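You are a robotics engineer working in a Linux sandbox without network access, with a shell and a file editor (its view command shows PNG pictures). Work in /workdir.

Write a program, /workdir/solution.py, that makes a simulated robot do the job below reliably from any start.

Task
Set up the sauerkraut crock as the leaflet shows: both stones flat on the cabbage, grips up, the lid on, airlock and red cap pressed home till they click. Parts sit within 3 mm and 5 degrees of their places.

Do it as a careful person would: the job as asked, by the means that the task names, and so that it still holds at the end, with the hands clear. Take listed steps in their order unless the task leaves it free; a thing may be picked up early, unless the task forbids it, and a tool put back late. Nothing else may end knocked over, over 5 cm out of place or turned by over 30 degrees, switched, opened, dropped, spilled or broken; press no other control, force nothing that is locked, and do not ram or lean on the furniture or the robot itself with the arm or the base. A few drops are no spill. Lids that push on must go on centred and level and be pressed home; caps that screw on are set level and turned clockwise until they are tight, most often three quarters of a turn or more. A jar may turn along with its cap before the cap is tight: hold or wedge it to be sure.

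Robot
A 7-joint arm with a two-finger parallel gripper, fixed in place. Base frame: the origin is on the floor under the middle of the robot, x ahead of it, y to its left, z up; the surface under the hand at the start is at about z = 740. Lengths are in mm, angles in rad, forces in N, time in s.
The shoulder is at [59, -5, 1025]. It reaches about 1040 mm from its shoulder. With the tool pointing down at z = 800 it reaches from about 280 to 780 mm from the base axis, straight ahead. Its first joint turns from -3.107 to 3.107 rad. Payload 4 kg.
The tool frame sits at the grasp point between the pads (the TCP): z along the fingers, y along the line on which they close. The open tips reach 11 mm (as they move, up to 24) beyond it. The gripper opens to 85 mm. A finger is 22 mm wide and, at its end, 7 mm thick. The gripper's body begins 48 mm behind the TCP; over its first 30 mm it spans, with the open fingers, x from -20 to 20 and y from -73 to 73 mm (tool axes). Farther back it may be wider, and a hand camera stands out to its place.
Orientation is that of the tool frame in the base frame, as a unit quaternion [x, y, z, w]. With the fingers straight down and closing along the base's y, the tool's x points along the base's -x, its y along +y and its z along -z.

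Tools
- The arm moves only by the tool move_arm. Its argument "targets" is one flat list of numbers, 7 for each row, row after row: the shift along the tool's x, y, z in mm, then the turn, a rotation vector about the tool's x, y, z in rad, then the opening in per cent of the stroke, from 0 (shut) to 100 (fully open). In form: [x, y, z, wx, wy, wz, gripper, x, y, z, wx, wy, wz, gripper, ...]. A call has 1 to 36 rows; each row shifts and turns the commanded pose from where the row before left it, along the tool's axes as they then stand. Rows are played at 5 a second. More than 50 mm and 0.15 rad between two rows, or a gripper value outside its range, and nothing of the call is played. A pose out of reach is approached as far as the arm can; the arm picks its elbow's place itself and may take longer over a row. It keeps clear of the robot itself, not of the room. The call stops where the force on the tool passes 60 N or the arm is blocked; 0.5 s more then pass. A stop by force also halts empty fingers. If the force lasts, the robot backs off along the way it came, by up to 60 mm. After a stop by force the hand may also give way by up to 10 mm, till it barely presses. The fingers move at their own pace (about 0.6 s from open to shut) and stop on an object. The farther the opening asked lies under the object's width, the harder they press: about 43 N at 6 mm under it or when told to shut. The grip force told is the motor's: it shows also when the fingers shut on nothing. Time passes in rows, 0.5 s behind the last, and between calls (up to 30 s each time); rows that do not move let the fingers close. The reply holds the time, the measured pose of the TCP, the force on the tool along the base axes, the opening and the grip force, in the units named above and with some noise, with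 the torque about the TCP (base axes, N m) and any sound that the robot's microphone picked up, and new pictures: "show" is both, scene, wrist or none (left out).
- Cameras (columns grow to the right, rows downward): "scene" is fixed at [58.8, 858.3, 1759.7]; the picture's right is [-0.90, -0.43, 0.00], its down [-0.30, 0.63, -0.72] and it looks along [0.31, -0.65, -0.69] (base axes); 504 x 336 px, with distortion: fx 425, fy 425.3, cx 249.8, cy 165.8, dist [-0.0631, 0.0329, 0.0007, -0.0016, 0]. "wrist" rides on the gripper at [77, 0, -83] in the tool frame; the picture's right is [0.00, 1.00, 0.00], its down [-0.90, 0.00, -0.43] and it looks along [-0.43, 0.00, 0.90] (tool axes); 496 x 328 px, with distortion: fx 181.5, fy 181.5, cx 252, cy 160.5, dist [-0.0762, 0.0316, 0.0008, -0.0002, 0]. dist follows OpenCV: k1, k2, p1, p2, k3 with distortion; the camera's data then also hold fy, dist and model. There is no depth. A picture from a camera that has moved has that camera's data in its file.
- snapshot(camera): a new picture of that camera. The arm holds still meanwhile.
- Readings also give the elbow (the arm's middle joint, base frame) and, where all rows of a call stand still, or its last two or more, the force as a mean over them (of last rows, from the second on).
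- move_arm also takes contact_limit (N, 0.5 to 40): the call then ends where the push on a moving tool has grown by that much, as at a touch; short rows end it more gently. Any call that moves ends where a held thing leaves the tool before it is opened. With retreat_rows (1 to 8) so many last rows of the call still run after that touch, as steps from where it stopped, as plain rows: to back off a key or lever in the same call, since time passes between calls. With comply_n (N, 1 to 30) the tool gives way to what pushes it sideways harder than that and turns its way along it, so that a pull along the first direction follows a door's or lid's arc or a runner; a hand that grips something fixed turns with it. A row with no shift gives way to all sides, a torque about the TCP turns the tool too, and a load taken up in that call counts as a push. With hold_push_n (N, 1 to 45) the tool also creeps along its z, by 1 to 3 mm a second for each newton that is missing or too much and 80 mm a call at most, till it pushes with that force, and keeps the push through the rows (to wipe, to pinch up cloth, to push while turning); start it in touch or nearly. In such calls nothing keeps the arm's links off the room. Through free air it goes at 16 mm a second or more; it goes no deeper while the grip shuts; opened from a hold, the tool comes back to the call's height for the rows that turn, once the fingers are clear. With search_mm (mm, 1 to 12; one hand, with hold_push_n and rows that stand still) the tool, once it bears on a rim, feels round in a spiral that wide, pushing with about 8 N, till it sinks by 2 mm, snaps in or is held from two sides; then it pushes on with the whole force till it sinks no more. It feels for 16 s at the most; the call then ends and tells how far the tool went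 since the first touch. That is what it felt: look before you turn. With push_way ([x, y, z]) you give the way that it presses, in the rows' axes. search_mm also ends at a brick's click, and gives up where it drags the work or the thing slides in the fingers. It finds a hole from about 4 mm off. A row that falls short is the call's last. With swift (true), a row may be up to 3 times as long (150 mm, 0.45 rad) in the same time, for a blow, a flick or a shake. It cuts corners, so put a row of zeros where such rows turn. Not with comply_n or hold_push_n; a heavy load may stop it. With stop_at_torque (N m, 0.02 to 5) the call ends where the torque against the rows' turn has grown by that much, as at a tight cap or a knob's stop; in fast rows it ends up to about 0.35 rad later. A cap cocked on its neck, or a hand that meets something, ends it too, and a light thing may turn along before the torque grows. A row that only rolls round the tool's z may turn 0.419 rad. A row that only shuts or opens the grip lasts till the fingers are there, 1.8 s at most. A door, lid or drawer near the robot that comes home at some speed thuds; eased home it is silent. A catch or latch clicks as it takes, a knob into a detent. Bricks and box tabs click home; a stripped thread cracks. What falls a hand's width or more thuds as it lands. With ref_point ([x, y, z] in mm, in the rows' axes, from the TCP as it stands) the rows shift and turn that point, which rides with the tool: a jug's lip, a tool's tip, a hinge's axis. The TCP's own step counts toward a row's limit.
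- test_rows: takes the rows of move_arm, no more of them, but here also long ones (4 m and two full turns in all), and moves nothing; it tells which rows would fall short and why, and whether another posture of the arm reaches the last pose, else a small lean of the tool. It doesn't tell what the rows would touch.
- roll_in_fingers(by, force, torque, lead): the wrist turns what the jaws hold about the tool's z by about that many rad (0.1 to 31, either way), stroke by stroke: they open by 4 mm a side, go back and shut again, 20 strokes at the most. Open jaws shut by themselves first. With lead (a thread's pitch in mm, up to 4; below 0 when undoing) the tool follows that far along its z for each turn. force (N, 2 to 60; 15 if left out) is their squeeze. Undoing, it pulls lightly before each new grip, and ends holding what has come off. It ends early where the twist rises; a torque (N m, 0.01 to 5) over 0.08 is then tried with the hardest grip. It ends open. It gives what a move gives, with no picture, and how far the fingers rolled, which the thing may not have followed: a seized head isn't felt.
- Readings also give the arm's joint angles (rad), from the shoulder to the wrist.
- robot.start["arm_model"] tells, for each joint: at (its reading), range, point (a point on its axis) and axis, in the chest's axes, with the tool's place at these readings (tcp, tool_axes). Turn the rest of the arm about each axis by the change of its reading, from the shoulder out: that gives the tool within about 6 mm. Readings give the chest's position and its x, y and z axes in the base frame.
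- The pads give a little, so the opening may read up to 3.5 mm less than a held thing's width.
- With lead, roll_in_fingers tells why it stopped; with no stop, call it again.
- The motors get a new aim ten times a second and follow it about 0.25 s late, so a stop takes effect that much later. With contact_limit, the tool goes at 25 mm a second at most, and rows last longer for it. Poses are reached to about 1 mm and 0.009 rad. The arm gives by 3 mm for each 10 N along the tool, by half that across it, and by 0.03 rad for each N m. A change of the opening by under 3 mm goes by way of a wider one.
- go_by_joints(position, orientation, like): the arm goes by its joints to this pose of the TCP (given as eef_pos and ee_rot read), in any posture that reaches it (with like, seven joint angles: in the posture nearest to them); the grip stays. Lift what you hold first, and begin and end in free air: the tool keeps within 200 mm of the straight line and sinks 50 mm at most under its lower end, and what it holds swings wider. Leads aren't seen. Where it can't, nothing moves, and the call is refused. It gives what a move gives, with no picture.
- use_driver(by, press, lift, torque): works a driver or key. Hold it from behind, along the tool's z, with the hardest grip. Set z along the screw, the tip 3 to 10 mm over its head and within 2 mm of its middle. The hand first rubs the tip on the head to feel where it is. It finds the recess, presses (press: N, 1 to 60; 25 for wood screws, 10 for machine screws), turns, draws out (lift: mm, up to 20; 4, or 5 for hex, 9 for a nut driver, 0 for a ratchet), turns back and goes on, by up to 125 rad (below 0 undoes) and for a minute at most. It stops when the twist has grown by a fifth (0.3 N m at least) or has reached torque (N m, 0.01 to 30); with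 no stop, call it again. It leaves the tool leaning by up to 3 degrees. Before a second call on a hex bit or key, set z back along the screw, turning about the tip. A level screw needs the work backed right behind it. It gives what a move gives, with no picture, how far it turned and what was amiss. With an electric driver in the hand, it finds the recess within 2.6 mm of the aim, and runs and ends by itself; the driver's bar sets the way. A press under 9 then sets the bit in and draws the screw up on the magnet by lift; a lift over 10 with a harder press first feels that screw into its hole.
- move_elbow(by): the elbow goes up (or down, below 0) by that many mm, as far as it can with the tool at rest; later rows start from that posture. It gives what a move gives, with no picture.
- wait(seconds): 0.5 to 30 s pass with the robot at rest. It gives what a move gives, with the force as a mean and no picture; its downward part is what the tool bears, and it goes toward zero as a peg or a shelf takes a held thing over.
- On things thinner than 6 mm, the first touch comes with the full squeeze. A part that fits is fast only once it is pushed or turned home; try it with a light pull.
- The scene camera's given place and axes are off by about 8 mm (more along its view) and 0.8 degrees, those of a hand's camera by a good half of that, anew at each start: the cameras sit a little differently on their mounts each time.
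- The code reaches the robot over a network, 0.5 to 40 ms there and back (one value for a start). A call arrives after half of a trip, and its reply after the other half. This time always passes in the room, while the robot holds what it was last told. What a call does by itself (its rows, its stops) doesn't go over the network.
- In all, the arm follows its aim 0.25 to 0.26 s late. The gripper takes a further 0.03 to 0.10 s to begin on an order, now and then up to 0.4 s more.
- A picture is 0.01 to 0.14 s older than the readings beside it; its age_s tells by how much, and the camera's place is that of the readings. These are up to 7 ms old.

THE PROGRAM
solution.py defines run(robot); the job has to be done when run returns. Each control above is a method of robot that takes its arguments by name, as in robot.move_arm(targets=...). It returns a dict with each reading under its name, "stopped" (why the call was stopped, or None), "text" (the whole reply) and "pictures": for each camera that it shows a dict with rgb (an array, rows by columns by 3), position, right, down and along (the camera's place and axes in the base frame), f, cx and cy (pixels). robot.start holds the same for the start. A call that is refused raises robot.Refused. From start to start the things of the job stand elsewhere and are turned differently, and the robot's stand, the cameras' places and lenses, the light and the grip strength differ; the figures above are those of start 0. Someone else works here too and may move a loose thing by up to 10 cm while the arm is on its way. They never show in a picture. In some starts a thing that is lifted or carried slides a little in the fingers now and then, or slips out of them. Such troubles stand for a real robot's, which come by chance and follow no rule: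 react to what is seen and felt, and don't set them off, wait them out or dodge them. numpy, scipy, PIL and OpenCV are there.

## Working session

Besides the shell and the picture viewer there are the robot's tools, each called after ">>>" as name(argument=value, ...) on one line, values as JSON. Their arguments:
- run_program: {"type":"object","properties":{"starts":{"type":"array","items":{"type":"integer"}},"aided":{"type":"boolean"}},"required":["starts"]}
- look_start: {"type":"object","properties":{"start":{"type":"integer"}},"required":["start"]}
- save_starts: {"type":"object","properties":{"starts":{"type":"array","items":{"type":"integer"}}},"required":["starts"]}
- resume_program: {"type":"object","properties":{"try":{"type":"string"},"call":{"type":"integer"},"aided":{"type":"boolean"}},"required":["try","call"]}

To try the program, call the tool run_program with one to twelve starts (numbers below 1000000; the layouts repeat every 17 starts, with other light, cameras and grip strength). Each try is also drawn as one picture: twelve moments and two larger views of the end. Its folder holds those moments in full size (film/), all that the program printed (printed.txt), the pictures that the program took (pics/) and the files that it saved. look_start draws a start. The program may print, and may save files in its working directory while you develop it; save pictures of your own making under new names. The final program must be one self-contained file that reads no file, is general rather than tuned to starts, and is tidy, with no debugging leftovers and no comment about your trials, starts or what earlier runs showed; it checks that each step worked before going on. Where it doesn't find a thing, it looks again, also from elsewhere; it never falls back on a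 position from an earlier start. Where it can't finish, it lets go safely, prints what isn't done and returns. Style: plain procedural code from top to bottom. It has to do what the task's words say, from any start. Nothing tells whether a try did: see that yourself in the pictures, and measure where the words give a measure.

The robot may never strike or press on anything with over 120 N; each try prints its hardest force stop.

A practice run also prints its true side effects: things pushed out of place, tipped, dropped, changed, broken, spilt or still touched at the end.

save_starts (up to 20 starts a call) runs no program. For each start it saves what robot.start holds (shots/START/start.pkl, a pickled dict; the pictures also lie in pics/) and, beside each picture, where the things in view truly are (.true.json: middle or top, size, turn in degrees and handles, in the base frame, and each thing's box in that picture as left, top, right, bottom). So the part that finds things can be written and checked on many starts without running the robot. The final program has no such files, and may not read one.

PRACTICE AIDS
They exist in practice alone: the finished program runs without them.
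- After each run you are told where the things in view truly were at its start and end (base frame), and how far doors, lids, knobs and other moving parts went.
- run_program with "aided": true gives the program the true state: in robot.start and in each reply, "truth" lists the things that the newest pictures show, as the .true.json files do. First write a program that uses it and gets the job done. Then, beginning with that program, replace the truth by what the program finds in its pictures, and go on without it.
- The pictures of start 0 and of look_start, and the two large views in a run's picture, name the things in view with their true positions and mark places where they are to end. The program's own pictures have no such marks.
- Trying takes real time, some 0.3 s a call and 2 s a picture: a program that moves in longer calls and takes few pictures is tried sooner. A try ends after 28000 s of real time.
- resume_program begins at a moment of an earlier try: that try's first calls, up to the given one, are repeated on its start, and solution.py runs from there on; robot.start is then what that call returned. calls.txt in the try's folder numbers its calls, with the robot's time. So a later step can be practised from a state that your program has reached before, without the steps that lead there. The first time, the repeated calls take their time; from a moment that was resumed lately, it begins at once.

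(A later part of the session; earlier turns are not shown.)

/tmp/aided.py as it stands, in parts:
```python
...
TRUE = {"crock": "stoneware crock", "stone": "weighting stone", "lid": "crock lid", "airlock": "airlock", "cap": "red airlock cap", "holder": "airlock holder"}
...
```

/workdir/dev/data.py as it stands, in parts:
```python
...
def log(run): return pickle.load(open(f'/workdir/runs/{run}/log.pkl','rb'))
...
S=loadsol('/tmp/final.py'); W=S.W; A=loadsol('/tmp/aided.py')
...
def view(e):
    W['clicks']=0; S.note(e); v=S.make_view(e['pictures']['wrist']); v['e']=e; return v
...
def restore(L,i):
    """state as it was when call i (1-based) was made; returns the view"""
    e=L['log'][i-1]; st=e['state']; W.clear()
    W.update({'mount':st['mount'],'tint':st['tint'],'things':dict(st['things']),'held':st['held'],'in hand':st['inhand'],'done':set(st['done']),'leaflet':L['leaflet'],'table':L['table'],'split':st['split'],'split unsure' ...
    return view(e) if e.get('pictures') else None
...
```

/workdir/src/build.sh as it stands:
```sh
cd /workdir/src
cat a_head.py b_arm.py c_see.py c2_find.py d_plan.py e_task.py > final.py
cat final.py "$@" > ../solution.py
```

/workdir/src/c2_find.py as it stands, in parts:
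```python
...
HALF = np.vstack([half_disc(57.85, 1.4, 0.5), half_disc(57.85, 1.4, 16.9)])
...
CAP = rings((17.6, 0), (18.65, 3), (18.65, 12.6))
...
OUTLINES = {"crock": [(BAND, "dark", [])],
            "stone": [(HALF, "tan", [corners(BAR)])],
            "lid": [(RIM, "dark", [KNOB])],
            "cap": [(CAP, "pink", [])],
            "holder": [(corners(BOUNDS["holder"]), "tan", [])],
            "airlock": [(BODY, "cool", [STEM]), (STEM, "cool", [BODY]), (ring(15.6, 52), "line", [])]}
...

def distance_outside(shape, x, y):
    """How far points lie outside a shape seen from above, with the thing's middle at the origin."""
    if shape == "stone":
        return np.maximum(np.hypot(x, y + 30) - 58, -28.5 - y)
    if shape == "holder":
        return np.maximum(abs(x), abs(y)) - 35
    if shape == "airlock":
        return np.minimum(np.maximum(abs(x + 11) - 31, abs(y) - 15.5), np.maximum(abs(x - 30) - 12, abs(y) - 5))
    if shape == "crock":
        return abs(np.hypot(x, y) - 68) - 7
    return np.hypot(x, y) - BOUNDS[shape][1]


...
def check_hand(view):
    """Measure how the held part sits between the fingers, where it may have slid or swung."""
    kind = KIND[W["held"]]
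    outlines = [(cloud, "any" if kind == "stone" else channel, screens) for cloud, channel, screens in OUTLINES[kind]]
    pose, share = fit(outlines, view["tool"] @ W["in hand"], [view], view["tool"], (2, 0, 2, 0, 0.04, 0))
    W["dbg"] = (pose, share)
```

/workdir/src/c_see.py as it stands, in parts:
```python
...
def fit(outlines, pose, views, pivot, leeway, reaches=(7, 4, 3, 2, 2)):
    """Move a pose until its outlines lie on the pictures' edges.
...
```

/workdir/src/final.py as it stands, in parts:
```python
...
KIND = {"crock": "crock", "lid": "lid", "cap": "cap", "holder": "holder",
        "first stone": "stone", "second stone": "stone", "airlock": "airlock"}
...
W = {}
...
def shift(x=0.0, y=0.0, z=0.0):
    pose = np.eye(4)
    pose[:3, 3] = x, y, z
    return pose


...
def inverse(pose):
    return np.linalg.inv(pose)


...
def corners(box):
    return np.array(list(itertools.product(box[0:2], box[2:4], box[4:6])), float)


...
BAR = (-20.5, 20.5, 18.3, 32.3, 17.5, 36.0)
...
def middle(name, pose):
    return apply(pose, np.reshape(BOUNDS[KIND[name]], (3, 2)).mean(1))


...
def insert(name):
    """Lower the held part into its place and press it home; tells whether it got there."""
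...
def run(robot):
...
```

```bash
cd /workdir; cat src/d_plan.py src/e_task.py
```

```text
# ---------------------------------------------------------------- choosing grips

def pinch(point, floor, heading, lean, width):
    """The tool pose whose pads close on a point while their lowest corner stays at `floor`."""
    z = floor + tip_reach(width) * np.cos(lean) + 11 * abs(np.sin(lean))
    back = (z - point[2]) * np.tan(lean)
    return tool_pose((point[0] - back * np.cos(heading), point[1] - back * np.sin(heading), z), heading, lean)


def grips(name):
    """The ways to hold a part. `final` marks those with which it can go into its place."""
    found = []

    def add(pose, width, price, final=True):
        for room, extra in ((26, 0), (14, 0.4), (6, 1.5)):
            found.append(dict(pose=pose, width=width, opening=min(width + room, STROKE), price=price + extra, final=final))

    if KIND[name] == "stone":
        for side, lean in itertools.product(range(4), np.radians([0, 12, 24, 34])):
            width = 41 if side % 2 else 14
            add(pinch((0, 25.3, 29), 20.5, side * np.pi / 2, lean, width), width, 1.5 * (side % 2) + 5 * lean ** 2)
    elif name == "airlock":
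        for along, lean in itertools.product((50, 60), np.radians([45, 38, 52])):
            price = (along - 50) / 10 + 4 * abs(lean - np.pi / 4)
            add(inverse(LYING) @ pinch((42 - along, 0, 15.5), 2.5, 0, lean, 31), 31, price)
        for along, side, lean in itertools.product((52, 36, 70), (0, np.pi), np.radians([0, 15, 30])):
            price = abs(along - 52) / 20 + lean
            add(inverse(LYING) @ pinch((42 - along, 0, 15.5), 3, side, lean, 31), 31, price, final=False)
        for side, lean in itertools.product((-np.pi / 2, np.pi / 2), np.radians([0, 12, 24])):
            add(inverse(LYING) @ pinch((-11, 0, 27), 21.5, side, lean, 62), 62, 3 + 2 * lean, final=False)
    else:
        height, floor, width = (29, 21.5, 39) if name == "lid" else (7.5, 2.0, 37.5)
        for lean in np.radians([0, 6, 11, 20, 30]):
            add(pinch((0, 0, height), floor, 0, lean, width), width, 12 * (lean - 0.15) ** 2)
    return found


def likenesses(name, pose):
    """The poses that can't be told from this one: a round part looks the same at every heading."""
    if name not in ("lid", "cap"):
        return [pose]
    return [pose @ turn(z=angle) for angle in headings(24)]


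def seat_pose(name, heading):
    below, height = SEAT[name]
    return shift(*apply(W["things"][below], (0, 0, height))) @ turn(z=heading)


def seat_headings(name):
    return [W["split"] + np.pi * (name == "second stone")] if KIND[name] == "stone" else headings(24)


def best_pick(name, pose, grip, points):
    """Price and pose (among its likenesses) for taking a part with this grip."""
    options = []
    for like in likenesses(name, pose):
        tool = like @ grip["pose"]
        twist = abs(wrap(heading_of(tool) - polar(tool[:3, 3])[0]))
        options.append((grip["price"] + 0.2 * twist + strain(tool, grip["opening"], points), like))
    return min(options, key=lambda option: option[0])


def seat_prices(name, grip_pose, width, angles):
    """The price of setting a part into its place at each of these headings."""
    points = obstacles(name, *(["airlock"] if name == "cap" else ["lid"] if name == "lid" else []))
    prices = []
    for angle in angles:
        tool = seat_pose(name, angle) @ grip_pose
        twist = abs(wrap(heading_of(tool) - polar(tool[:3, 3])[0]))
        prices.append(0.2 * twist + strain(tool, width + 10, points, HOVER + 10))
    return np.array(prices)


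def final_grips(name, pose, angles):
    """Grips that take the part from `pose` to its place, each with its price for every heading."""
    points = obstacles(name)
    options, known = [], {}
    for grip in grips(name):
        price, like = best_pick(name, pose, grip, points) if grip["final"] else (np.inf, None)
        if np.isfinite(price):
            key = grip["pose"].tobytes()
            if key not in known:
                known[key] = seat_prices(name, grip["pose"], grip["width"], angles)
            options.append((price + known[key], dict(grip, like=like)))
    return options


def choose_split():
    """The heading of the line between the stones that suits the grips on both of them best."""
    angles = headings(24)
    first, second = (np.min([np.full(24, 50.0)] + [prices for prices, _ in final_grips(name, W["things"][name], angles)], 0)
                     for name in ("first stone", "second stone"))
    W["split"] = angles[np.argmin(first + np.roll(second, 12))]


def direct_grip(name, pose):
    """The cheapest grip that takes the part from `pose` to its place, and its price."""
    options = [(prices.min(), grip) for prices, grip in final_grips(name, pose, seat_headings(name))]
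    return min(options, key=lambda option: option[0], default=(np.inf, None))


def resting(kind, x, y, heading, z=TABLE):
    """The pose of a part that lies flat with its middle over x, y."""
    pose = shift(x, y, z) @ turn(z=heading)
    return pose @ LYING if kind == "airlock" else pose @ shift(y=-30 if kind == "stone" else 0)


def free_spots(name):
    """Open places on the table among the things, the nearest first."""
    here = middle(name, W["things"][name])[:2]
    points = obstacles(name)[:, :2]
    size = np.ptp(SKIN[KIND[name]], axis=0).max() / 2
    spots = []
    for offset in itertools.product(range(-450, 451, 30), repeat=2):
        spot = here + offset
        inside = max((edges @ (*spot, 1)).max() + margin for edges, margin in ((W["work area"], -40), (W["table"], 100)))
        if 430 < polar(spot)[1] < 640 and inside < 0:
            room = np.linalg.norm(points - spot, axis=1).min() - size
            if room > 15:
                spots.append((np.hypot(*offset) + 6 * max(60 - room, 0), spot))
    return [spot for _, spot in sorted(spots, key=lambda option: option[0])]


def detour_grip(name):
    """A grip and a spot to lay the part down on first, where it can't go straight to its place."""
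    points = obstacles(name)
    picks = [(*best_pick(name, W["things"][name], grip, points), grip) for grip in grips(name)]
    picks = sorted((pick for pick in picks if np.isfinite(pick[0])), key=lambda pick: pick[0])[:8]
    best = (np.inf, None)
    for spot in free_spots(name)[:24:4] if picks else []:
        for angle in polar(spot)[0] + headings(8):
            pose = resting(KIND[name], *spot, angle)
            onward = direct_grip(name, pose)[0]
            for price, like, grip in picks if np.isfinite(onward) else []:
                price += onward + strain(pose @ grip["pose"], grip["width"] + 20, points)
                if price < best[0]:
                    best = (price, dict(grip, like=like, detour=pose))
        if best[0] < picks[0][0] + 3:
            break
    return best


def choose_grip(name):
    price, grip = direct_grip(name, W["things"][name])
    if price > 5.5:
        other_price, other = detour_grip(name)
        if other_price + 1 < price:
            return other
    return grip if np.isfinite(price) else None


# ---------------------------------------------------------------- looking round

def overlook(bearing, radius, lean=0.5, z=1060):
    """A list with a picture down on the table from this place; empty where the hand can't go there."""
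    return [look()] if travel(within_reach(tool_pose(from_polar(bearing, radius, z), bearing, lean))) else []


def look_round(bearing, z=1060):
    stations = ((0, 450, 0.5), (0.55, 450, 0.5), (0.35, 620, 0.75), (0, 620, 0.75), (-0.35, 620, 0.75), (-0.55, 450, 0.5))
    return [view for side, radius, lean in stations for view in overlook(bearing + side, radius, lean, z)]


def survey():
    """Look over the table where the scene camera points, and find everything."""
    scene = W["robot"].start["pictures"]["scene"]
    aim = scene["position"] + scene["along"] * (TABLE - scene["position"][2]) / scene["along"][2]
    W["bearing"] = polar(aim)[0]
    fingers(STROKE)
    rise(max(1090 - W["aim"][2, 3], 1))
    go_by_joints(tool_pose(from_polar(W["bearing"], 480, 1090), W["bearing"], 0.3))
    views = []
    for side in (0, 0.45, -0.45):
        views += look_round(W["bearing"] + side)
        calibrate(views)
        W["table"] = find_table(views)
        find_things(views, [name for name in KIND if name not in W["things"]])
        if len(W["things"]) == len(KIND):
            break
    W["work area"] = ConvexHull([middle(name, pose)[:2] for name, pose in W["things"].items()]).equations


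def search(name):
    """Look for a thing that isn't where it was: from above it, from its sides, then everywhere."""
    bearing, radius = polar(middle(name, W["things"][name]))
    for side, back in ((0, 70), (0.25, 140), (-0.25, 140)):
        views = overlook(bearing + side, np.clip(radius - back, 380, 640))
        if views and relocate(name, views, 160):
            return True
    return relocate(name, look_round(W["bearing"]), 700)


# ---------------------------------------------------------------- picking up

def approach(name):
    """Put the open fingers round a part, following it if it gets moved. Returns the grip or None."""
    for _ in range(7):
        grip = choose_grip(name)
        if grip is None:
            return None
        W["things"][name] = grip["like"]
        W["width"] = grip["width"]
        fingers(grip["opening"])
        if not travel(raised(grip["like"] @ grip["pose"], HOVER)):
            return None
        if not relocate(name, [look()]):
            if not search(name):
                return None
            continue
        distance, angle = apart(W["things"][name] @ grip["pose"], grip["like"] @ grip["pose"])
        if distance > 12 or angle > 0.15:
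            continue
        tool = W["things"][name] @ grip["pose"]
        play([raised(tool, HOVER - 15)])
        feel(tool, 5)
        if abs(W["tool"][2, 3] - tool[2, 3]) < 3 and relocate(name, [look()], 10):
            distance, angle = apart(W["things"][name] @ grip["pose"], W["tool"])
            if distance < 3.5 and angle < 0.1:
                return grip
        rise(HOVER)
        if not relocate(name, [look()]) and not search(name):
            return None
    return None


def pick(name):
    """Take a part and lift it. Returns the grip, or None where the hand is still empty."""
    grip = approach(name)
    if grip is None:
        return None
    slack = inverse(W["tool"]) @ W["things"][name] @ grip["pose"]
    W["in hand"] = shift(slack[0, 3], 0, slack[2, 3]) @ turn(y=rotvec(slack)[1]) @ inverse(grip["pose"])
    fingers(0)
    if abs(W["opening"] - grip["width"]) < 4:
        W["held"] = name
        W["done"].discard(name)
        check_hand(look())
        rise(HOVER)
        if holding():
            return grip
    let_go(grip["opening"])
    return None


def let_go(opening):
    """Open the fingers and lift them clear."""
    if W["held"] and holding():
        W["things"][W["held"]] = W["tool"] @ W["in hand"]
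    W["held"] = None
    fingers(opening)
    rise(HOVER)


def lower(goal, force, step):
    """Feel down to a pose and 14 mm beyond; a stop on the way is tried twice. Returns the height over the pose."""
    for _ in range(2):
        feel(raised(goal, -14), force, step)
        if W["tool"][2, 3] - goal[2, 3] < 3:
            break
    return W["tool"][2, 3] - goal[2, 3]


def lay_down(pose):
    """Put the held part on the table at this pose; tells whether the hand is free."""
    if holding() and travel(raised(pose @ inverse(W["in hand"]), 45)):
        check_hand(look())
        tool = pose @ inverse(W["in hand"])
        play([raised(tool, 25)])
        if lower(tool, 3, 2) > 12 and holding():
            rise(HOVER)
            return False
    elif holding():
        return False
    let_go(W["width"] + 20)
    return True


def put_aside():
    """Lay the held part on a free spot, or else on what is under it."""
    name, points = W["held"], obstacles(W["held"])
    poses = [resting(KIND[name], *spot, angle) for spot in free_spots(name)[:24:6] for angle in headings(12)]
    poses.sort(key=lambda pose: strain(pose @ inverse(W["in hand"]), W["width"] + 20, points))
    if not any(lay_down(pose) for pose in poses[:4]):
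        lower(raised(W["aim"], TABLE + 20 - W["aim"][2, 3]), 3, 4)
        let_go(W["width"] + 12)


# ---------------------------------------------------------------- putting in place

def seat_tool(name, heading):
    return seat_pose(name, heading) @ inverse(W["in hand"])


def line_up(name):
    """Hover with the held part, measuring it and its seat. Returns the tool pose that seats it."""
    below = SEAT[name][0]
    back, height = {"stone": (35, 80), "lid": (65, 60), "airlock": (0, 45), "cap": (35, 35)}[KIND[name]]
    for _ in range(5):
        angles = seat_headings(name)
        heading = angles[np.argmin(seat_prices(name, inverse(W["in hand"]), W["width"], angles))]
        goal = seat_tool(name, heading)
        way = heading_of(goal)
        if not travel(within_reach(shift(-back * np.cos(way), -back * np.sin(way), height) @ goal)) or not holding():
            return None
        view = look()
        check_hand(view)
        if not relocate(below, [view]):
            if not search(below):
                return None
            continue
        if name == "second stone" and W["split unsure"]:
            if not search("first stone"):
                return None
            continue
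        distance, angle = apart(goal, seat_tool(name, heading))
        if distance < 8 and angle < 0.08:
            return seat_tool(name, heading)
    return None


def press(goal, force):
    """Push the held part down, then take the load off again."""
    feel(raised(goal, -force - 5), force, 1)
    play([raised(W["aim"], W["tool"][2, 3] - W["aim"][2, 3])])


def insert(name):
    """Lower the held part into its place and press it home; tells whether it got there."""
    entry, force, step, slack = {"stone": (62, 4, 3, 9), "lid": (26, 5, 2, 9),
                                 "airlock": (32, 3, 1.2, 12), "cap": (20, 2.5, 0.8, 6)}[KIND[name]]
    for ahead, aside in ((0, 0), (0, 0), (2, 0), (-2, 0), (0, 2), (0, -2), (4, 0), (-4, 0)):
        goal = line_up(name)
        if goal is None:
            return False
        goal = shift(*apply(turn(z=heading_of(goal)), (ahead, aside, 0))) @ goal
        berth = shift(*apply(turn(z=W["split"]), (0, -2 * (name == "second stone"), 0)))
        play([within_reach(raised(goal, W["aim"][2, 3] - goal[2, 3])), raised(berth @ goal, entry)], 15)
        clicks = W["clicks"]
        height = lower(berth @ goal, force, step)
        print(name[:3], "stop %.1f" % height, end="; ")
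        if holding() and height >= slack:
            held = W["in hand"]
            check_hand(look())
            height = (W["tool"] @ W["in hand"] - goal @ held)[2, 3]
        if not holding():
            return False
        if height < slack or W["clicks"] > clicks:
            goal = raised(goal, W["tool"][2, 3] - goal[2, 3])
            if name == "second stone":
                play([raised(berth @ goal, 3), raised(goal, 3)])
                lower(goal, force, 2)
            if name == "lid":
                press(goal, 10)
            if name not in ("airlock", "cap"):
                return True
            for push in (12, 20, 30):
                press(goal, push)
                if W["clicks"] > clicks:
                    return True
        rise(entry)
    return False


def in_place(name):
    """Look at a part that was just let go; tells whether it sits where it belongs."""
    if not relocate(name, [look()]) and not search(name):
        return False
    pose = W["things"][name]
    if name == "first stone":
        W["split"] = np.arctan2(pose[1, 0], pose[0, 0])
    distance, angle = apart(pose, seat_pose(name, seat_headings(name)[0]))
    return distance < 2.7 and (angle < 0.06 or KIND[name] != "stone") or name not in ("first stone", "second stone")


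def set_in_place(name):
    """Get one part into its place, starting over wherever a step fails."""
    for _ in range(6):
        grip = pick(name)
        if grip and "detour" in grip:
            if not lay_down(grip["detour"]):
                put_aside()
        elif grip:
            seated = insert(name)
            if seated or not holding():
                let_go(W["width"] + (11 if KIND[name] == "stone" else 26))
            else:
                put_aside()
            if seated and in_place(name):
                W["done"].add(name)
                return True
    return False


def run(robot):
    W.update({"robot": robot, "things": {}, "leaflet": np.zeros((0, 3)), "held": None, "done": set(),
              "clicks": 0, "asked": STROKE, "tint": np.ones(3), "mount": MOUNT, "split unsure": False})
    note(robot.start)
    W["aim"] = W["tool"]
    survey()
    choose_split()
    for name in SEAT:
        if not set_in_place(name):
            print("Not done:", name)
            break
    overlook(W["bearing"], 480)
```

```bash
cd /workdir; cat src/shim_log.py src/shim_check.py src/shim_fix.py src/shim_truth.py; cat dev/data.py dev/hand.py dev/ev.py; ls dev runs runs/019
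```

```text
# ================= development shim
import pickle, time, traceback, types
np.set_printoptions(precision=1, suppress=True, linewidth=200)
LOG = []
_run = run
def run(robot):
    import inspect
    def wrapcall(fn):
        def call(**kw):
            r = getattr(robot, fn)(**kw)
            stack = [f.function for f in inspect.stack(0)[1:8]]
            e = {k: v for k, v in r.items() if k not in ('chest axes', 'chest position')}
            e.update(fn=fn, stack=stack, state=dict(things=dict(W.get('things', {})), tint=W.get('tint'), split=W.get('split'), moved=W.get('split unsure'), held=W.get('held'), inhand=W.get('in hand'), done=set(W.get('done', ())), asked=W.get('asked'), mount=W.get('mount')), kw={k: v for k, v in kw.items() if k != 'targets'})
            LOG.append(e)
            heard = [l for l in r['text'].splitlines() if 'heard' in l or 'short' in l]
            if (heard and 'snap' not in heard[0]) or (r['stopped'] and 'as was asked' not in r['stopped']):
                print('  !', len(LOG), r['time_s'], stack[:4], heard, str(r['stopped'])[:150], np.array(r['eef_pos']), r['opening'])
            return r
        return call
    proxy = types.SimpleNamespace(start=robot.start, Refused=robot.Refused, **{f: wrapcall(f) for f in ('move_arm', 'snapshot', 'go_by_joints', 'wait')})
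    t0 = time.process_time()
    try:
        _run(proxy)
    except Exception:
        print(traceback.format_exc()[-900:])
    finally:
        print('END done', sorted(W['done']), 't', LOG[-1]['time_s'], 'calls', len(LOG), 'pics', sum(bool(e.get('pictures')) for e in LOG), 'cpu %.0f' % (time.process_time() - t0))
        pickle.dump(dict(start=robot.start, log=LOG, leaflet=W['leaflet'], table=W.get('table')), open('log.pkl', 'wb'))

# compares what the program sees with the truth (aided runs); the program does not use the truth
TRUE = {"crock": "stoneware crock", "stone": "weighting stone", "lid": "crock lid", "airlock": "airlock", "cap": "red airlock cap", "holder": "airlock holder"}
def off_truth(name, pose):
    c = middle(name, pose)
    P = [t for e in LOG[-1:] for t in e.get('truth') or [] if t['name'] == TRUE[KIND[name]]]
    if not P: return None, None
    t = min(P, key=lambda t: np.linalg.norm(t['centre'] - c))
    return c - t['centre'], t
_relocate = relocate
def relocate(name, views, reach=130):
    old = W['things'][name]; ok = _relocate(name, views, reach)
    d, t = off_truth(name, W['things'][name]); moved = np.linalg.norm(middle(name, old) - middle(name, W['things'][name]))
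    if not ok or moved > 8 or (d is not None and np.linalg.norm(d) > 2.5):
        print('  see', len(LOG), name, ok, 'moved %.0f' % moved, 'err', d, 'dbg %.2f %.2f' % W['dbg'])
    return ok
_check = check_hand
def check_hand(view):
    r = _check(view); name = W['held']
    d, t = off_truth(name, W['tool'] @ W['in hand'])
    if d is not None and np.linalg.norm(d) > 1.8: print('  hand', len(LOG), name, W['tool'][:3, :3].T @ d, 'tilt', t['tilt'])
    return r
_choose = choose_grip
def choose_grip(name):
    g = _choose(name)
    if not g: print(name, 'NO GRIP')
    return g

# data collection: the truth replaces what was seen
def true_pose(name, t, old):
    c = np.array(t['centre']); yaw = np.radians(t['yaw']); k = KIND[name]
    if k == 'airlock' and t['tilt'] > 45: return resting(k, c[0], c[1], yaw + np.pi / 2)
    if k in ('lid', 'cap', 'crock', 'airlock'): return shift(*(c - middle(name, old))) @ old
    return shift(*c) @ turn(z=yaw) @ shift(*-np.reshape(BOUNDS[k], (3, 2)).mean(1))
def relocate(name, views, reach=130):
    ok = _relocate(name, views, reach)
    d, t = off_truth(name, W['things'][name])
    if t is None: return ok
    if not ok or np.linalg.norm(d) > 6: print('see', len(LOG), name, ok, d, t['tilt'])
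    W['things'][name] = true_pose(name, t, W['things'][name]); W['split unsure'] = False
    return True
def check_hand(view):
    name = W['held']; d, t = off_truth(name, W['tool'] @ W['in hand'])
    if d is not None and np.linalg.norm(d) < 40:
        if np.linalg.norm(d) > 2.5 and 'pick' not in LOG[-1]['stack']: print('SLID', len(LOG), name, -W['tool'][:3, :3].T @ d, 'tilt', t['tilt'])
        W['in hand'] = inverse(W['tool']) @ shift(*-d) @ W['tool'] @ W['in hand']

TRUE = {"crock": "stoneware crock", "stone": "weighting stone", "lid": "crock lid", "airlock": "airlock", "cap": "red airlock cap", "holder": "airlock holder"}
def true_pose(name, t, old=None):
    c = np.array(t['centre']); yaw = np.radians(t['yaw']); k = KIND[name]
    if k == 'airlock' and t['tilt'] > 45: return resting(k, c[0], c[1], yaw + np.pi / 2)
    if k in ('lid', 'cap', 'crock', 'airlock'): yaw = 0 if old is None or abs(old[2, 2]) < .5 else np.arctan2(old[1, 0], old[0, 0])
    return shift(*c) @ turn(z=yaw) @ shift(*-np.reshape(BOUNDS[k], (3, 2)).mean(1))
def find_things(views, names=()):
    T = [t for v in views for t in v['reply']['truth']]
    for name in KIND:
        for t in T:
            if t['name'] == TRUE[KIND[name]]:
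                p = true_pose(name, t)
                if name != 'second stone' or apart(p, W['things']['first stone'])[0] > 20: W['things'][name] = p
    for t in T:
        if t['name'] == 'leaflet' and np.hypot(*t['centre'][:2]) < 1250:
            P = np.array([(x, -96 + 193 * s, -133 + 265 * s) for x in np.linspace(-210, 210, 29) for s in np.linspace(0, 1, 23)])
            W['leaflet'] = apply(shift(*t['centre']) @ turn(z=np.radians(t['yaw'])), P)
    print('found', list(W['things']), len(W['leaflet']))
    W['work area'] = cv2.convexHull(np.float32([middle(n, p)[:2] for n, p in W['things'].items()]))
def relocate(name, view, reach=130):
    old = W['things'][name]
    P = [true_pose(name, t, old) for t in view['reply']['truth'] if t['name'] == TRUE[KIND[name]]]
    if not P: print('not in view', name); return True
    p = min(P, key=lambda p: np.linalg.norm(middle(name, p) - middle(name, old)))
    d = np.linalg.norm(middle(name, p) - middle(name, old))
    if d > 6: print('  moved', name, middle(name, old), middle(name, p))
    W['things'][name] = p
    return True
def check_hand(view):
    name = W['held']; pose = W['tool'] @ W['in hand']; c = middle(name, pose)
    P = [t for t in view['reply']['truth'] if t['name'] == TRUE[KIND[name]]]
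    if P:
        t = min(P, key=lambda t: np.linalg.norm(t['centre'] - c)); d = t['centre'] - c
        print('  in hand', name, W['tool'][:3, :3].T @ d, 'tilt', t['tilt'], 'op', W['opening'])
        W['in hand'] = inverse(W['tool']) @ shift(*d) @ pose
_choose = choose_grip
def choose_grip(name):
    t0 = time.process_time(); g = _choose(name)
    if g:
        tool = g['like'] @ g['pose']
        print(name, 'grip: rel %.0f lean %.0f w %.0f op %.0f' % (np.degrees(wrap(heading_of(tool) - polar(tool[:3, 3])[0])), np.degrees(np.arccos(-tool[2, 2].clip(-1, 1))), g['width'], g['opening']), 'detour' in g and middle(name, g['detour']), 'cpu %.1f' % (time.process_time() - t0))
    else: print(name, 'NO GRIP')
    return g
import sys,glob,pickle,numpy as np,cv2,json
sys.path.insert(0,'/workdir/dev')
from mont import mont
from fake import loadsol
np.set_printoptions(precision=1,suppress=True,linewidth=200)
def log(run): return pickle.load(open(f'/workdir/runs/{run}/log.pkl','rb'))
def pics(run): return [e for e in log(run)['log'] if e.get('pictures') and 'wrist' in e['pictures']]
SURVEYS=[f'015_start{s}' for s in (0,1,4,5,6,7,8,9,10,11,12,13)]+[f'016_start{s}' for s in (14,15,16)]+['013_start2','013_start3']
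def bgr(e): return np.ascontiguousarray(e['pictures']['wrist']['rgb'][...,::-1])
import os,subprocess
subprocess.run('sh /workdir/src/build.sh shim_log.py shim_truth.py; cp /workdir/solution.py /tmp/aided.py; cp /workdir/src/final.py /tmp/final.py',shell=True) if not os.environ.get('NOBUILD') else 0
S=loadsol('/tmp/final.py'); W=S.W; A=loadsol('/tmp/aided.py')
def nominal():
    m=S.shift(77,0,-83.3)@S.turn(y=np.radians(-25.5))@S.turn(z=np.pi/2); return m
def view(e):
    W['clicks']=0; S.note(e); v=S.make_view(e['pictures']['wrist']); v['e']=e; return v
def begin(run,n=None):
    P=pics(run); W.clear(); W.update(mount=nominal(),tint=np.ones(3),things={},held=None,done=set(),leaflet=np.zeros((0,3)))
    sc=log(run)['start']['pictures']['scene']; W['bearing']=S.polar(sc['position']+sc['along']*(740-sc['position'][2])/sc['along'][2])[0]
    V=[view(e) for e in P if 'survey' in e['stack']]
    ok=S.calibrate(V)
    return V,P
def mounterr():
    d=S.inverse(nominal())@W['mount']; return np.r_[d[:3,3],np.degrees(S.rotvec(d))]
def show(v,clouds,centre=None,half=70,sc=3,gamma=.8,pts=None):
    c=S.project(v,np.array([centre],float))[0].astype(int)
    M=np.array([[sc,0,(half-c[0])*sc],[0,sc,(half-c[1])*sc]],float)
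    im=cv2.warpAffine(np.clip((v['rgb']/255)**gamma*255,0,255).astype(np.uint8)[...,::-1].copy(),M,(int(2*half*sc),int(2*half*sc)),flags=cv2.INTER_CUBIC)
    for P in clouds:
        px=S.silhouette(v,P)[1][::2]
        for u,ok in zip(px*sc+M[:,2],S.in_sight(v,px,v['hidden'])): cv2.circle(im,(int(u[0]*16),int(u[1]*16)),12,(0,255,0) if ok else (255,0,255),-1,cv2.LINE_AA,4)
    return im
NEW=[f'017_start{s}' for s in range(17,26)]
def restore(L,i):
    """state as it was when call i (1-based) was made; returns the view"""
    e=L['log'][i-1]; st=e['state']; W.clear()
    W.update({'mount':st['mount'],'tint':st['tint'],'things':dict(st['things']),'held':st['held'],'in hand':st['inhand'],'done':set(st['done']),'leaflet':L['leaflet'],'table':L['table'],'split':st['split'],'split unsure':bool(st['moved']),'asked':st['asked']})
    return view(e) if e.get('pictures') else None
def truepose(e,n,near):
    P=[A.true_pose(n,t,near) for t in e['truth'] if t['name']==A.TRUE[S.KIND[n]]]
    return min(P,key=lambda p:np.linalg.norm(S.middle(n,p)-S.middle(n,near))) if P else None
# held part's true place in the tool frame, call by call
import os; os.environ['NOBUILD']='1'
from data import *
from scipy.spatial.transform import Rotation as R
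run=sys.argv[1]; a,b=int(sys.argv[2]),int(sys.argv[3])
for i,e in enumerate(log(run)['log'],1):
    if not a<=i<=b: continue
    n=e['state']['held'] or (sys.argv[4] if len(sys.argv)>4 else None); M=R.from_quat(e['ee_rot']).as_matrix(); out=''
    if n:
        P=[t for t in e['truth'] if t['name']==A.TRUE[S.KIND[n]]]
        if P:
            t=min(P,key=lambda t:np.linalg.norm(np.array(t['centre'])-e['eef_pos'])); out='%s tilt %s yaw %s'%(M.T@(np.array(t['centre'])-e['eef_pos']),t['tilt'],t['yaw'])
    print(i,e['time_s'],'/'.join(e['stack'][:2]),'z %.1f op %.1f F'%(e['eef_pos'][2],e['opening']),np.array(e['wrist_force']),out,'PIC'*bool(e.get('pictures')))
# replay relocate() on all logged pictures; errors by kind of look
from data import *
RUNS=sorted(r.split('/')[-2] for r in glob.glob('/workdir/runs/0[12][0-9]_*/log.pkl') if r.split('/')[-2][:3]>='018' and 'truth' in pickle.load(open(r,'rb'))['start'])
def target(e):
    st=e['state']; stack=e['stack']
    todo=[n for n in S.SEAT if n not in st['done']]
    if 'line_up' in stack and 'search' not in stack and st['held']: return S.SEAT[st['held']][0],'seat'
    if stack[1] in('approach','in_place') and todo: return todo[0],stack[1][:3]
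    return None,None
def one(run):
    L=log(run); R=[]; rng=np.random.default_rng(0)
    for i,e in enumerate(L['log'],1):
        if not e.get('pictures'): continue
        n,c=target(e)
        if not n: continue
        v=restore(L,i); t=truepose(e,n,W['things'][n])
        if t is None or np.linalg.norm(S.middle(n,t)-S.middle(n,W['things'][n]))>100: continue
        tilt=min([x for x in e['truth'] if x['name']==A.TRUE[S.KIND[n]]],key=lambda x:np.linalg.norm(x['centre']-S.middle(n,t)))['tilt']
        if c=='app': c='near' if v['tool'][2,3]-S.middle(n,t)[2]<50 else 'hover'
        if n in S.stacked() and c!='seat': c='on-'+c
        W['things'][n]=S.shift(*rng.normal(0,1,2))@W['things'][n]; W['dbg']=(0,0); W['dbg2']=0
        ok=S.relocate(n,[v]); p=W['things'][n]
        d=S.turn(z=-S.heading_of(v['tool']))[:3,:3]@(S.middle(n,p)-S.middle(n,t))
        ax=2 if n=='airlock' else 0
        a=np.degrees(S.wrap(np.arctan2(p[1,ax],p[0,ax])-np.arctan2(t[1,ax],t[0,ax]))) if S.KIND[n]=='stone' or (n=='airlock' and tilt>45) else 0
        R.append((S.KIND[n]+' '+c,run[4:]+':%d'%i,ok,d,a,W['dbg'],tilt,W['dbg2']))
    return R
if __name__=='__main__':
    from multiprocessing import Pool
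    cv2.setNumThreads(1)
    R=sum(Pool(2).map(one,[r for r in RUNS if len(sys.argv)<2 or r[:3] in sys.argv],1),[])
    for c in sorted({r[0] for r in R}):
        G=[r for r in R if r[0]==c and r[2] and np.hypot(*r[3][:2])<3 and abs(r[4])<4]; B=[r for r in R if r[0]==c and not any(r is g for g in G)]
        D=np.array([[*r[3][:2],r[4]] for r in G]); q=np.array([r[5] for r in G])
        print('%-17s n%3d mean'%(c,len(G)),D.mean(0),'sd',D.std(0),'min score %.2f share %.2f'%tuple(q.min(0)),'BAD',len(B),[(r[1][5:],r[2],r[3][:2].round().tolist(),int(r[4]),np.round(r[5],2).tolist()) for r in B[:3]] if B else '')
    for tl in (0,180): print('cap tilt',tl,np.percentile([r[7] for r in R if r[0] in('cap hover','cap near') and abs(r[6]-tl)<20] or [0],(0,50,100)).round(2).tolist())
dev:
data.py
ev.py
ex1.py
ex2.py
ex3.py
ex4.py
ex5.py
ex6.py
f1.py
f2.py
f3.py
fake.py
hand.py
lib0.py
m1.py
m2.py
m2_005_start7.npy
m2_006_start9.npy
m3.py
m4.py
m5.py
m_005_start7.npy
m_006_start9.npy
mont.py
pp.py
sh.py
t1.py
t2.py
t3.py
t4.py
t5.py
t6.py
vis0.py

runs:
002_start1
003_start4
004_start1
005_start7
006_start9
007_start3
008_start3
009_start3
010_start3
011_start3
012_start2
012_start3
013_start2
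013_start3
014_start16
015_start0
015_start1
015_start10
015_start11
015_start12
015_start13
015_start4
015_start5
015_start6
015_start7
015_start8
015_start9
016_start14
016_start15
016_start16
017_start17
017_start18
017_start19
017_start20
017_start21
017_start22
017_start23
017_start24
017_start25
018_start26
018_start27
019_start28
019_start29
019_start30
019_start31
019_start32
019_start33
019_start34
019_start35ls: cannot access 'runs/019': No such file or directory
```

View /workdir/start0/pics/000_scene.png

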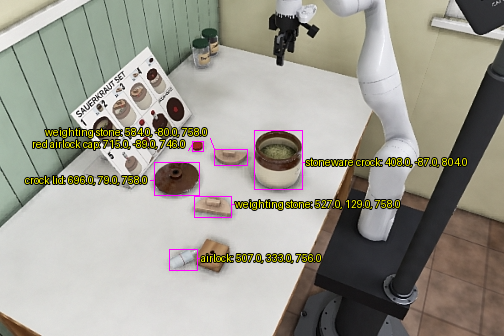

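```bash
cd /workdir; cat > dev/eh.py <<'EOF'
# replay check_hand() on all logged pictures with a held part
from data import *
RUNS=sorted(r.split('/')[-2] for r in glob.glob('/workdir/runs/0[1-9][0-9]_*/log.pkl') if r.split('/')[-2][:3]>='018')
RUNS=[r for r in RUNS if len(sys.argv)<2 or r[:3] in sys.argv]
def cases(L):
    for i,e in enumerate(L['log'],1):
        if e.get('pictures') and e['state']['held'] and e.get('truth') and e['opening']>8 and e['stack'][1] in ('pick','line_up','lay_down','insert'): yield i,e
def one(run):
    L=log(run); R=[]; rng=np.random.default_rng(0)
    for i,e in cases(L):
        v=restore(L,i); n=W['held']; c=S.middle(n,v['tool']@W['in hand'])
        P=[t for t in e['truth'] if t['name']==A.TRUE[S.KIND[n]]]
        if not P: continue
        t=min(P,key=lambda t:np.linalg.norm(t['centre']-c)); M=v['tool'][:3,:3].T
        d0=M@(t['centre']-c)
        if np.linalg.norm(d0)>30: continue
        true=S.shift(*d0)@W['in hand']
        for dz in (0,-9,9):
            W['in hand']=S.shift(*rng.normal(0,.5,1),0,dz)@S.shift(d0[0],0,d0[2])@e['state']['inhand']; W['dbg']=(0,0)
            S.check_hand(v); p=v['tool']@W['in hand']
            d=M@(S.middle(n,p)-t['centre']); 
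            R.append((S.KIND[n]+' '+e['stack'][1][:4],run[9:]+':%d'%i,dz,d,np.degrees(np.arccos(p[2,2]))-t['tilt'],W['dbg'],e['opening']))
    return R
if __name__=='__main__':
    from multiprocessing import Pool
    cv2.setNumThreads(1)
    R=sum(Pool(2).map(one,RUNS,1),[])
    for c in sorted({r[0] for r in R}):
      for slid in (0,1):
        Q=[r for r in R if r[0]==c and bool(r[2])==slid]
        G=[r for r in Q if np.hypot(*r[3][::2])<2.5]; B=[r for r in Q if not any(r is g for g in G)]
        if G:
            D=np.array([[*r[3],r[4]] for r in G]); q=np.array([r[5] for r in G])
            print('%-13s %d n%3d mean'%(c,slid,len(G)),D.mean(0),'sd',D.std(0),'share min %.2f med %.2f'%(q[:,1].min(),np.median(q[:,1])),end=' ')
        print('BAD',len(B),[(r[1],r[2],r[3][::2].round().tolist(),round(float(r[5][1]),2)) for r in B[:3]] if B else '')
EOF
python - <<'EOF'
import re
p='/workdir/src/c2_find.py'; s=open(p).read()
i=s.index('def check_hand')
s=s[:i]+'''def check_hand(view):
    """Measure how the held part sits between the fingers, where it may have slid or swung."""
    fits = [fit(HELD[KIND[W["held"]]], view["tool"] @ shift(z=slide) @ W["in hand"], [view], view["tool"],
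                (2, 0, 4, 0, 0.03, 0), (5, 4, 3, 2, 2)) for slide in (0, -6, 6, -12, 12)]
    pose, share = max(fits, key=lambda option: option[1])
    W["dbg"] = (0, share)
    if share > 0.3:
        W["in hand"] = inverse(view["tool"]) @ pose
'''
s=s.replace('''

def distance_outside''','''HELD = dict(OUTLINES, stone=[(HALF, "any", [corners(BAR)])], cap=[(CAP, "red", [])])


def distance_outside''',1)
open(p,'w').write(s)
EOF
time python dev/eh.py
```

```text
airlock lay_  0 n  4 mean [ 0.3 -0.2  0.2 -0.6] sd [1.1 0.3 1.2 1.4] share min 0.70 med 0.77 BAD 0 
airlock lay_  1 n  7 mean [-0.  -0.2  0.6 -0.8] sd [0.8 0.3 0.9 1.4] share min 0.70 med 0.78 BAD 1 [('33:87', -9, [2.0, -2.0], 0.77)]
airlock line  0 n  7 mean [-0.7 -0.1  0.6  0.5] sd [0.7 0.6 0.4 0.5] share min 0.52 med 0.69 BAD 0 
airlock line  1 n 14 mean [-0.6 -0.1  0.5  0.5] sd [0.8 0.6 0.4 0.6] share min 0.52 med 0.69 BAD 0 
airlock pick  0 n 15 mean [-0.7  0.1  0.3 -0.9] sd [0.6 0.4 0.4 0.8] share min 0.65 med 0.80 BAD 2 [('31:106', 0, [1.0, -2.0], 0.67), ('33:84', 0, [2.0, -3.0], 0.8)]
airlock pick  1 n 31 mean [-0.6  0.1  0.2 -0.9] sd [0.6 0.4 0.6 0.8] share min 0.63 med 0.80 BAD 3 [('31:106', -9, [2.0, -3.0], 0.67), ('33:84', -9, [2.0, -3.0], 0.8), ('33:84', 9, [2.0, -3.0], 0.8)]
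cap inse      0 n 33 mean [   1.2    0.    -1.1 -173.7] sd [ 0.3  0.6  0.4 30.7] share min 0.85 med 0.98 BAD 0 
cap inse      1 n 66 mean [   1.3    0.    -1.1 -173.7] sd [ 0.3  0.6  0.5 30.7] share min 0.86 med 0.98 BAD 0 
cap lay_      0 n  2 mean [   1.1   -0.6   -1.  -179.2] sd [0.5 0.1 0.1 0.6] share min 0.98 med 0.99 BAD 1 [('33:444', 0, [2.0, -2.0], 1.0)]
cap lay_      1 n  5 mean [   1.2   -0.3   -1.1 -179.4] sd [0.5 0.5 0.3 0.6] share min 0.98 med 1.00 BAD 1 [('33:444', -9, [2.0, -2.0], 1.0)]
cap line      0 n 29 mean [   1.3   -0.1   -1.  -160.7] sd [ 0.5  0.5  0.6 54.5] share min 0.88 med 0.95 BAD 8 [('31:187', 0, [2.0, -1.0], 0.94), ('33:233', 0, [1.0, -2.0], 0.95), ('33:316', 0, [2.0, -2.0], 0.95)]
cap line      1 n 61 mean [   1.3   -0.1   -1.  -161.6] sd [ 0.5  0.5  0.6 53.3] share min 0.81 med 0.95 BAD 13 [('31:187', -9, [2.0, -1.0], 0.92), ('31:187', 9, [2.0, -1.0], 0.94), ('33:233', -9, [2.0, -3.0], 0.93)]
cap pick      0 n  6 mean [   0.8   -0.    -0.4 -119.7] sd [ 1.2  0.3  0.9 84.4] share min 0.80 med 0.90 BAD 4 [('31:182', 0, [-4.0, 4.0], 0.87), ('32:214', 0, [-5.0, 5.0], 0.94), ('33:305', 0, [-4.0, 4.0], 0.88)]
cap pick      1 n 14 mean [   0.8    0.    -0.4 -128. ] sd [ 1.1  0.4  0.8 80.7] share min 0.78 med 0.85 BAD 6 [('31:182', -9, [-3.0, 4.0], 0.89), ('31:182', 9, [-3.0, 4.0], 0.85), ('32:214', -9, [-4.0, 5.0], 0.91)]
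lid line      0 n  7 mean [ 0.1 -0.1  0.3  0.7] sd [0.2 0.4 0.7 0.6] share min 0.65 med 0.72 BAD 0 
lid line      1 n 14 mean [ 0.1 -0.1  0.3  0.7] sd [0.2 0.4 0.7 0.8] share min 0.67 med 0.72 BAD 0 
lid pick      0 n  7 mean [ 0.1  0.2 -0.1  0.4] sd [0.3 0.3 0.3 0.2] share min 0.68 med 0.80 BAD 0 
lid pick      1 n 14 mean [ 0.1  0.2 -0.   0.3] sd [0.3 0.3 0.3 0.2] share min 0.68 med 0.80 BAD 0 
stone lay_    0 n  1 mean [-1.5 -0.6  0.9 -2.7] sd [0. 0. 0. 0.] share min 0.99 med 0.99 BAD 0 
stone lay_    1 n  2 mean [-1.5 -0.6  0.9 -2.7] sd [0. 0. 0. 0.] share min 0.99 med 0.99 BAD 0 
stone line    0 n 47 mean [0.3 0.  0.1 0.8] sd [0.7 0.5 0.6 0.7] share min 0.69 med 0.92 BAD 1 [('26:46', 0, [-4.0, 5.0], 0.59)]
stone line    1 n 94 mean [0.3 0.  0.1 0.8] sd [0.7 0.5 0.8 0.7] share min 0.70 med 0.92 BAD 2 [('26:46', -9, [-4.0, 5.0], 0.58), ('26:46', 9, [-3.0, 4.0], 0.58)]
stone pick    0 n 23 mean [-0.1  0.1  0.3  0.8] sd [0.8 0.8 0.6 0.7] share min 0.58 med 0.84 BAD 9 [('26:42', 0, [1.0, -3.0], 0.66), ('26:103', 0, [-4.0, 2.0], 0.83), ('28:39', 0, [-1.0, -4.0], 0.72)]
stone pick    1 n 41 mean [-0.3  0.1  0.2  0.9] sd [0.7 0.7 0.6 0.7] share min 0.59 med 0.85 BAD 23 [('26:42', -9, [1.0, -3.0], 0.67), ('26:42', 9, [1.0, -3.0], 0.68), ('26:103', -9, [-4.0, 2.0], 0.83)]
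real	0m24.075s
user	0m43.938s
sys	0m0.559s
```

```bash
cd /workdir; cat > dev/slides.py <<'EOF'
import os; os.environ['NOBUILD']='1'
from data import *
from scipy.spatial.transform import Rotation as R
for r in sorted(glob.glob('/workdir/runs/0[1-9][0-9]_*/log.pkl')):
    run=r.split('/')[-2]
    if run[:3]<'012' or (len(sys.argv)>1 and run[:3] not in sys.argv): continue
    last=None
    for i,e in enumerate(log(run)['log'],1):
        n=e.get('state',{}).get('held')
        if not n or e['opening']<8: last=None; continue
        P=[t for t in e.get('truth') or [] if t['name']==A.TRUE[S.KIND[n]]]
        if not P: continue
        M=R.from_quat(e['ee_rot']).as_matrix(); t=min(P,key=lambda t:np.linalg.norm(np.array(t['centre'])-e['eef_pos']))
        d=M.T@(np.array(t['centre'])-e['eef_pos'])
        if last is not None and np.linalg.norm(d-last[0])>2.4: print(run,i,n,'/'.join(e['stack'][1:4]),d-last[0],'lean %.0f'%np.degrees(np.arccos(-M[2,2])),'tilt',last[1],t['tilt'],'op',last[2],e['opening'])
        last=(d,t['tilt'],e['opening'])
EOF
python dev/slides.py
```

```text
018_start26 67 second stone insert/set_in_place/run [-1.4 -0.5  3.4] lean 12 tilt 8 7 op 41.9 41.9
018_start26 86 second stone travel/lay_down/set_in_place [-3.3 -0.3  9.9] lean 12 tilt 1 4 op 41.9 41.9
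018_start26 182 cap rise/pick/set_in_place [-0.2 -0.4 -6.9] lean 6 tilt 0 2 op 37.6 37.6
018_start27 27 first stone travel/line_up/insert [-0.8  0.8  3.7] lean 0 tilt 0 0 op 13.8 13.8
018_start27 30 first stone feel/insert/set_in_place [-0.3  0.   4.9] lean 0 tilt 0 0 op 13.8 13.8
019_start28 41 first stone travel/line_up/insert [-0.1 -1.1  4.9] lean 0 tilt 0 0 op 14.0 14.0
019_start30 34 first stone rise/pick/set_in_place [-0.1  0.9  3.6] lean 0 tilt 0 0 op 13.9 13.9
019_start30 52 second stone rise/pick/set_in_place [-0.9  0.   4.9] lean 0 tilt 0 0 op 13.9 13.9
019_start30 53 second stone travel/line_up/insert [-0.  -0.3  3.7] lean 0 tilt 0 0 op 13.9 13.9
019_start31 144 airlock rise/pick/set_in_place [-48.7   1.7  50. ] lean 45 tilt 90 89 op 31.3 27.5
019_start32 90 second stone feel/lower/insert [-0.1 -0.8  3.4] lean 0 tilt 0 0 op 14.0 14.0
019_start32 129 airlock rise/pick/set_in_place [-7.9 -0.5  8.4] lean 38 tilt 90 91 op 32.0 30.8
019_start32 174 airlock rise/pick/set_in_place [-33.2   0.7  30.8] lean 45 tilt 90 94 op 31.9 30.8
019_start34 62 first stone travel/line_up/insert [0.2 0.2 4.6] lean 0 tilt 0 0 op 14.0 14.0
019_start34 88 second stone travel/line_up/insert [-0.6 -1.   8.5] lean 0 tilt 0 0 op 14.0 14.0
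019_start34 89 second stone line_up/insert/set_in_place [0.7 0.3 3.7] lean 0 tilt 0 0 op 14.0 14.0
```

```bash
cd /workdir; cat > dev/drops.py <<'EOF'
import os; os.environ['NOBUILD']='1'
from data import *
for r in sorted(glob.glob('/workdir/runs/0[1-9][0-9]_*/log.pkl')):
    run=r.split('/')[-2]
    if run[:3]<'018' or (len(sys.argv)>1 and run[:3] not in sys.argv): continue
    L=log(run)['log']; t0=None
    for i,e in enumerate(L,1):
        n=e.get('state',{}).get('held')
        if n and t0 is None: t0=e['time_s']; p0=np.array(e['eef_pos'])
        if not n: t0=None
        if e['stopped'] and 'left the tool' in str(e['stopped']):
            later=[t for f in L[i:i+12] if f.get('pictures') for t in f.get('truth') or [] if n and t['name']==A.TRUE[S.KIND[n]]]
            print(run,i,n,'/'.join(e['stack'][1:4]),'at',np.array(e['eef_pos']).round(),'from',p0.round(),'op',e['opening'],L[i]['opening'],'->',later and (later[0]['centre'],later[0]['tilt']),[l for l in e['text'].splitlines() if 'heard' in l])
EOF
python dev/drops.py; python - <<'EOF'
import os; os.environ['NOBUILD']='1'
import sys; sys.path.insert(0,'/workdir/dev')
from data import *
L=log('019_start31')['log']
for i in (143,144,145): print(L[i-1]['text'][:700]); print()
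EOF
```

```text
019_start31 131 airlock travel/line_up/insert at [654. 199. 920.] from [653. 198. 766.] op 0.0 57.7 -> ([674.0, 188.0, 756.0], 90) ['heard: thud']
019_start32 130 airlock travel/line_up/insert at [283. 456. 845.] from [284. 454. 766.] op 0.1 57.6 -> ([380.0, 525.0, 756.0], 90) []
019_start32 148 airlock travel/line_up/insert at [363. 515. 935.] from [364. 512. 765.] op 0.0 57.4 -> ([427.0, 557.0, 756.0], 90) []
019_start33 123 cap travel/line_up/insert at [ 809. -164.  992.] from [ 809. -165.  766.] op 0.0 63.8 -> ([844.0, -134.0, 746.0], 180) ['heard: thud']
019_start33 287 cap travel/lay_down/<genexpr> at [691. -74. 811.] from [690. -74. 765.] op 0.3 0.3 -> ([697.0, -71.0, 746.0], 180) []
019_start33 457 cap rise/pick/set_in_place at [674. -84. 835.] from [674. -83. 767.] op 0.0 64.0 -> ([678.0, -84.0, 746.0], 180) []
019_start34 94 second stone feel/lower/insert at [415. -59. 937.] from [559.  -1. 785.] op 0.0 0.0 -> ([400.0, -117.0, 836.0], 0) []
019_start34 170 airlock travel/line_up/insert at [584. 262. 907.] from [584. 260. 766.] op 0.0 57.3 -> ([602.0, 318.0, 756.0], 90) []
time_s: 285.0
eef_pos: [655.1, 196.5, 766.5]
ee_rot: [0.896, -0.224, 0.371, 0.093]
wrist_force: [0.4, -0.2, -0.1]
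mean force: [0.22, 0.01, -0.32]
moment: [0.0, 0.02, -0.03]
opening: 31.3
grip_force: 33.0
joint angles: [1.175, 1.192, 0.935, 1.681, -0.4, 0.237, -0.935]
elbow: [219.3, 359.3, 1176.4]
joints allow a turn about the tool's z of: [2.793, -5.411]
chest position: [-0.0, -0.0, 1024.8]
chest axes: [[1.0, 0.0, 0.0], [0.0, 1.0, 0.0], [0.0, 0.0, 1.0]]

time_s: 286.6
eef_pos: [654.1, 196.5, 837.3]
ee_rot: [0.896, -0.224, 0.371, 0.093]
wrist_force: [-0.1, -0.9, -0.5]
moment: [0.02, 0.01, -0.02]
opening: 27.5
grip_force: 2.1
joint angles: [1.21, 1.065, 1.009, 1.688, -0.346, 0.34, -0.894]
elbow: [197.5, 344.8, 1221.1]
joints allow a turn about the tool's z of: [2.793, -5.236]
chest position: [-0.0, -0.0, 1024.8]
chest axes: [[1.0, 0.0, 0.0], [0.0, 1.0, 0.0], [0.0, 0.0, 1.0]]

time_s: 287.8
eef_pos: [654.1, 196.5, 836.9]
ee_rot: [0.896, -0.224, 0.371, 0.093]
wrist_force: [-0.3, 0.4, 1.1]
mean force: [0.21, -0.01, 0.14]
moment: [0.02, 0.02, 0.01]
opening: 0.0
grip_force: 25.9
joint angles: [1.21, 1.065, 1.009, 1.688, -0.347, 0.339, -0.894]
elbow: [197.5, 344.8, 1221.1]
chest position: [-0.0, -0.0, 1024.8]
chest axes: [[1.0, 0.0, 0.0], [0.0, 1.0, 0.0], [0.0, 0.0, 1.0]]
```

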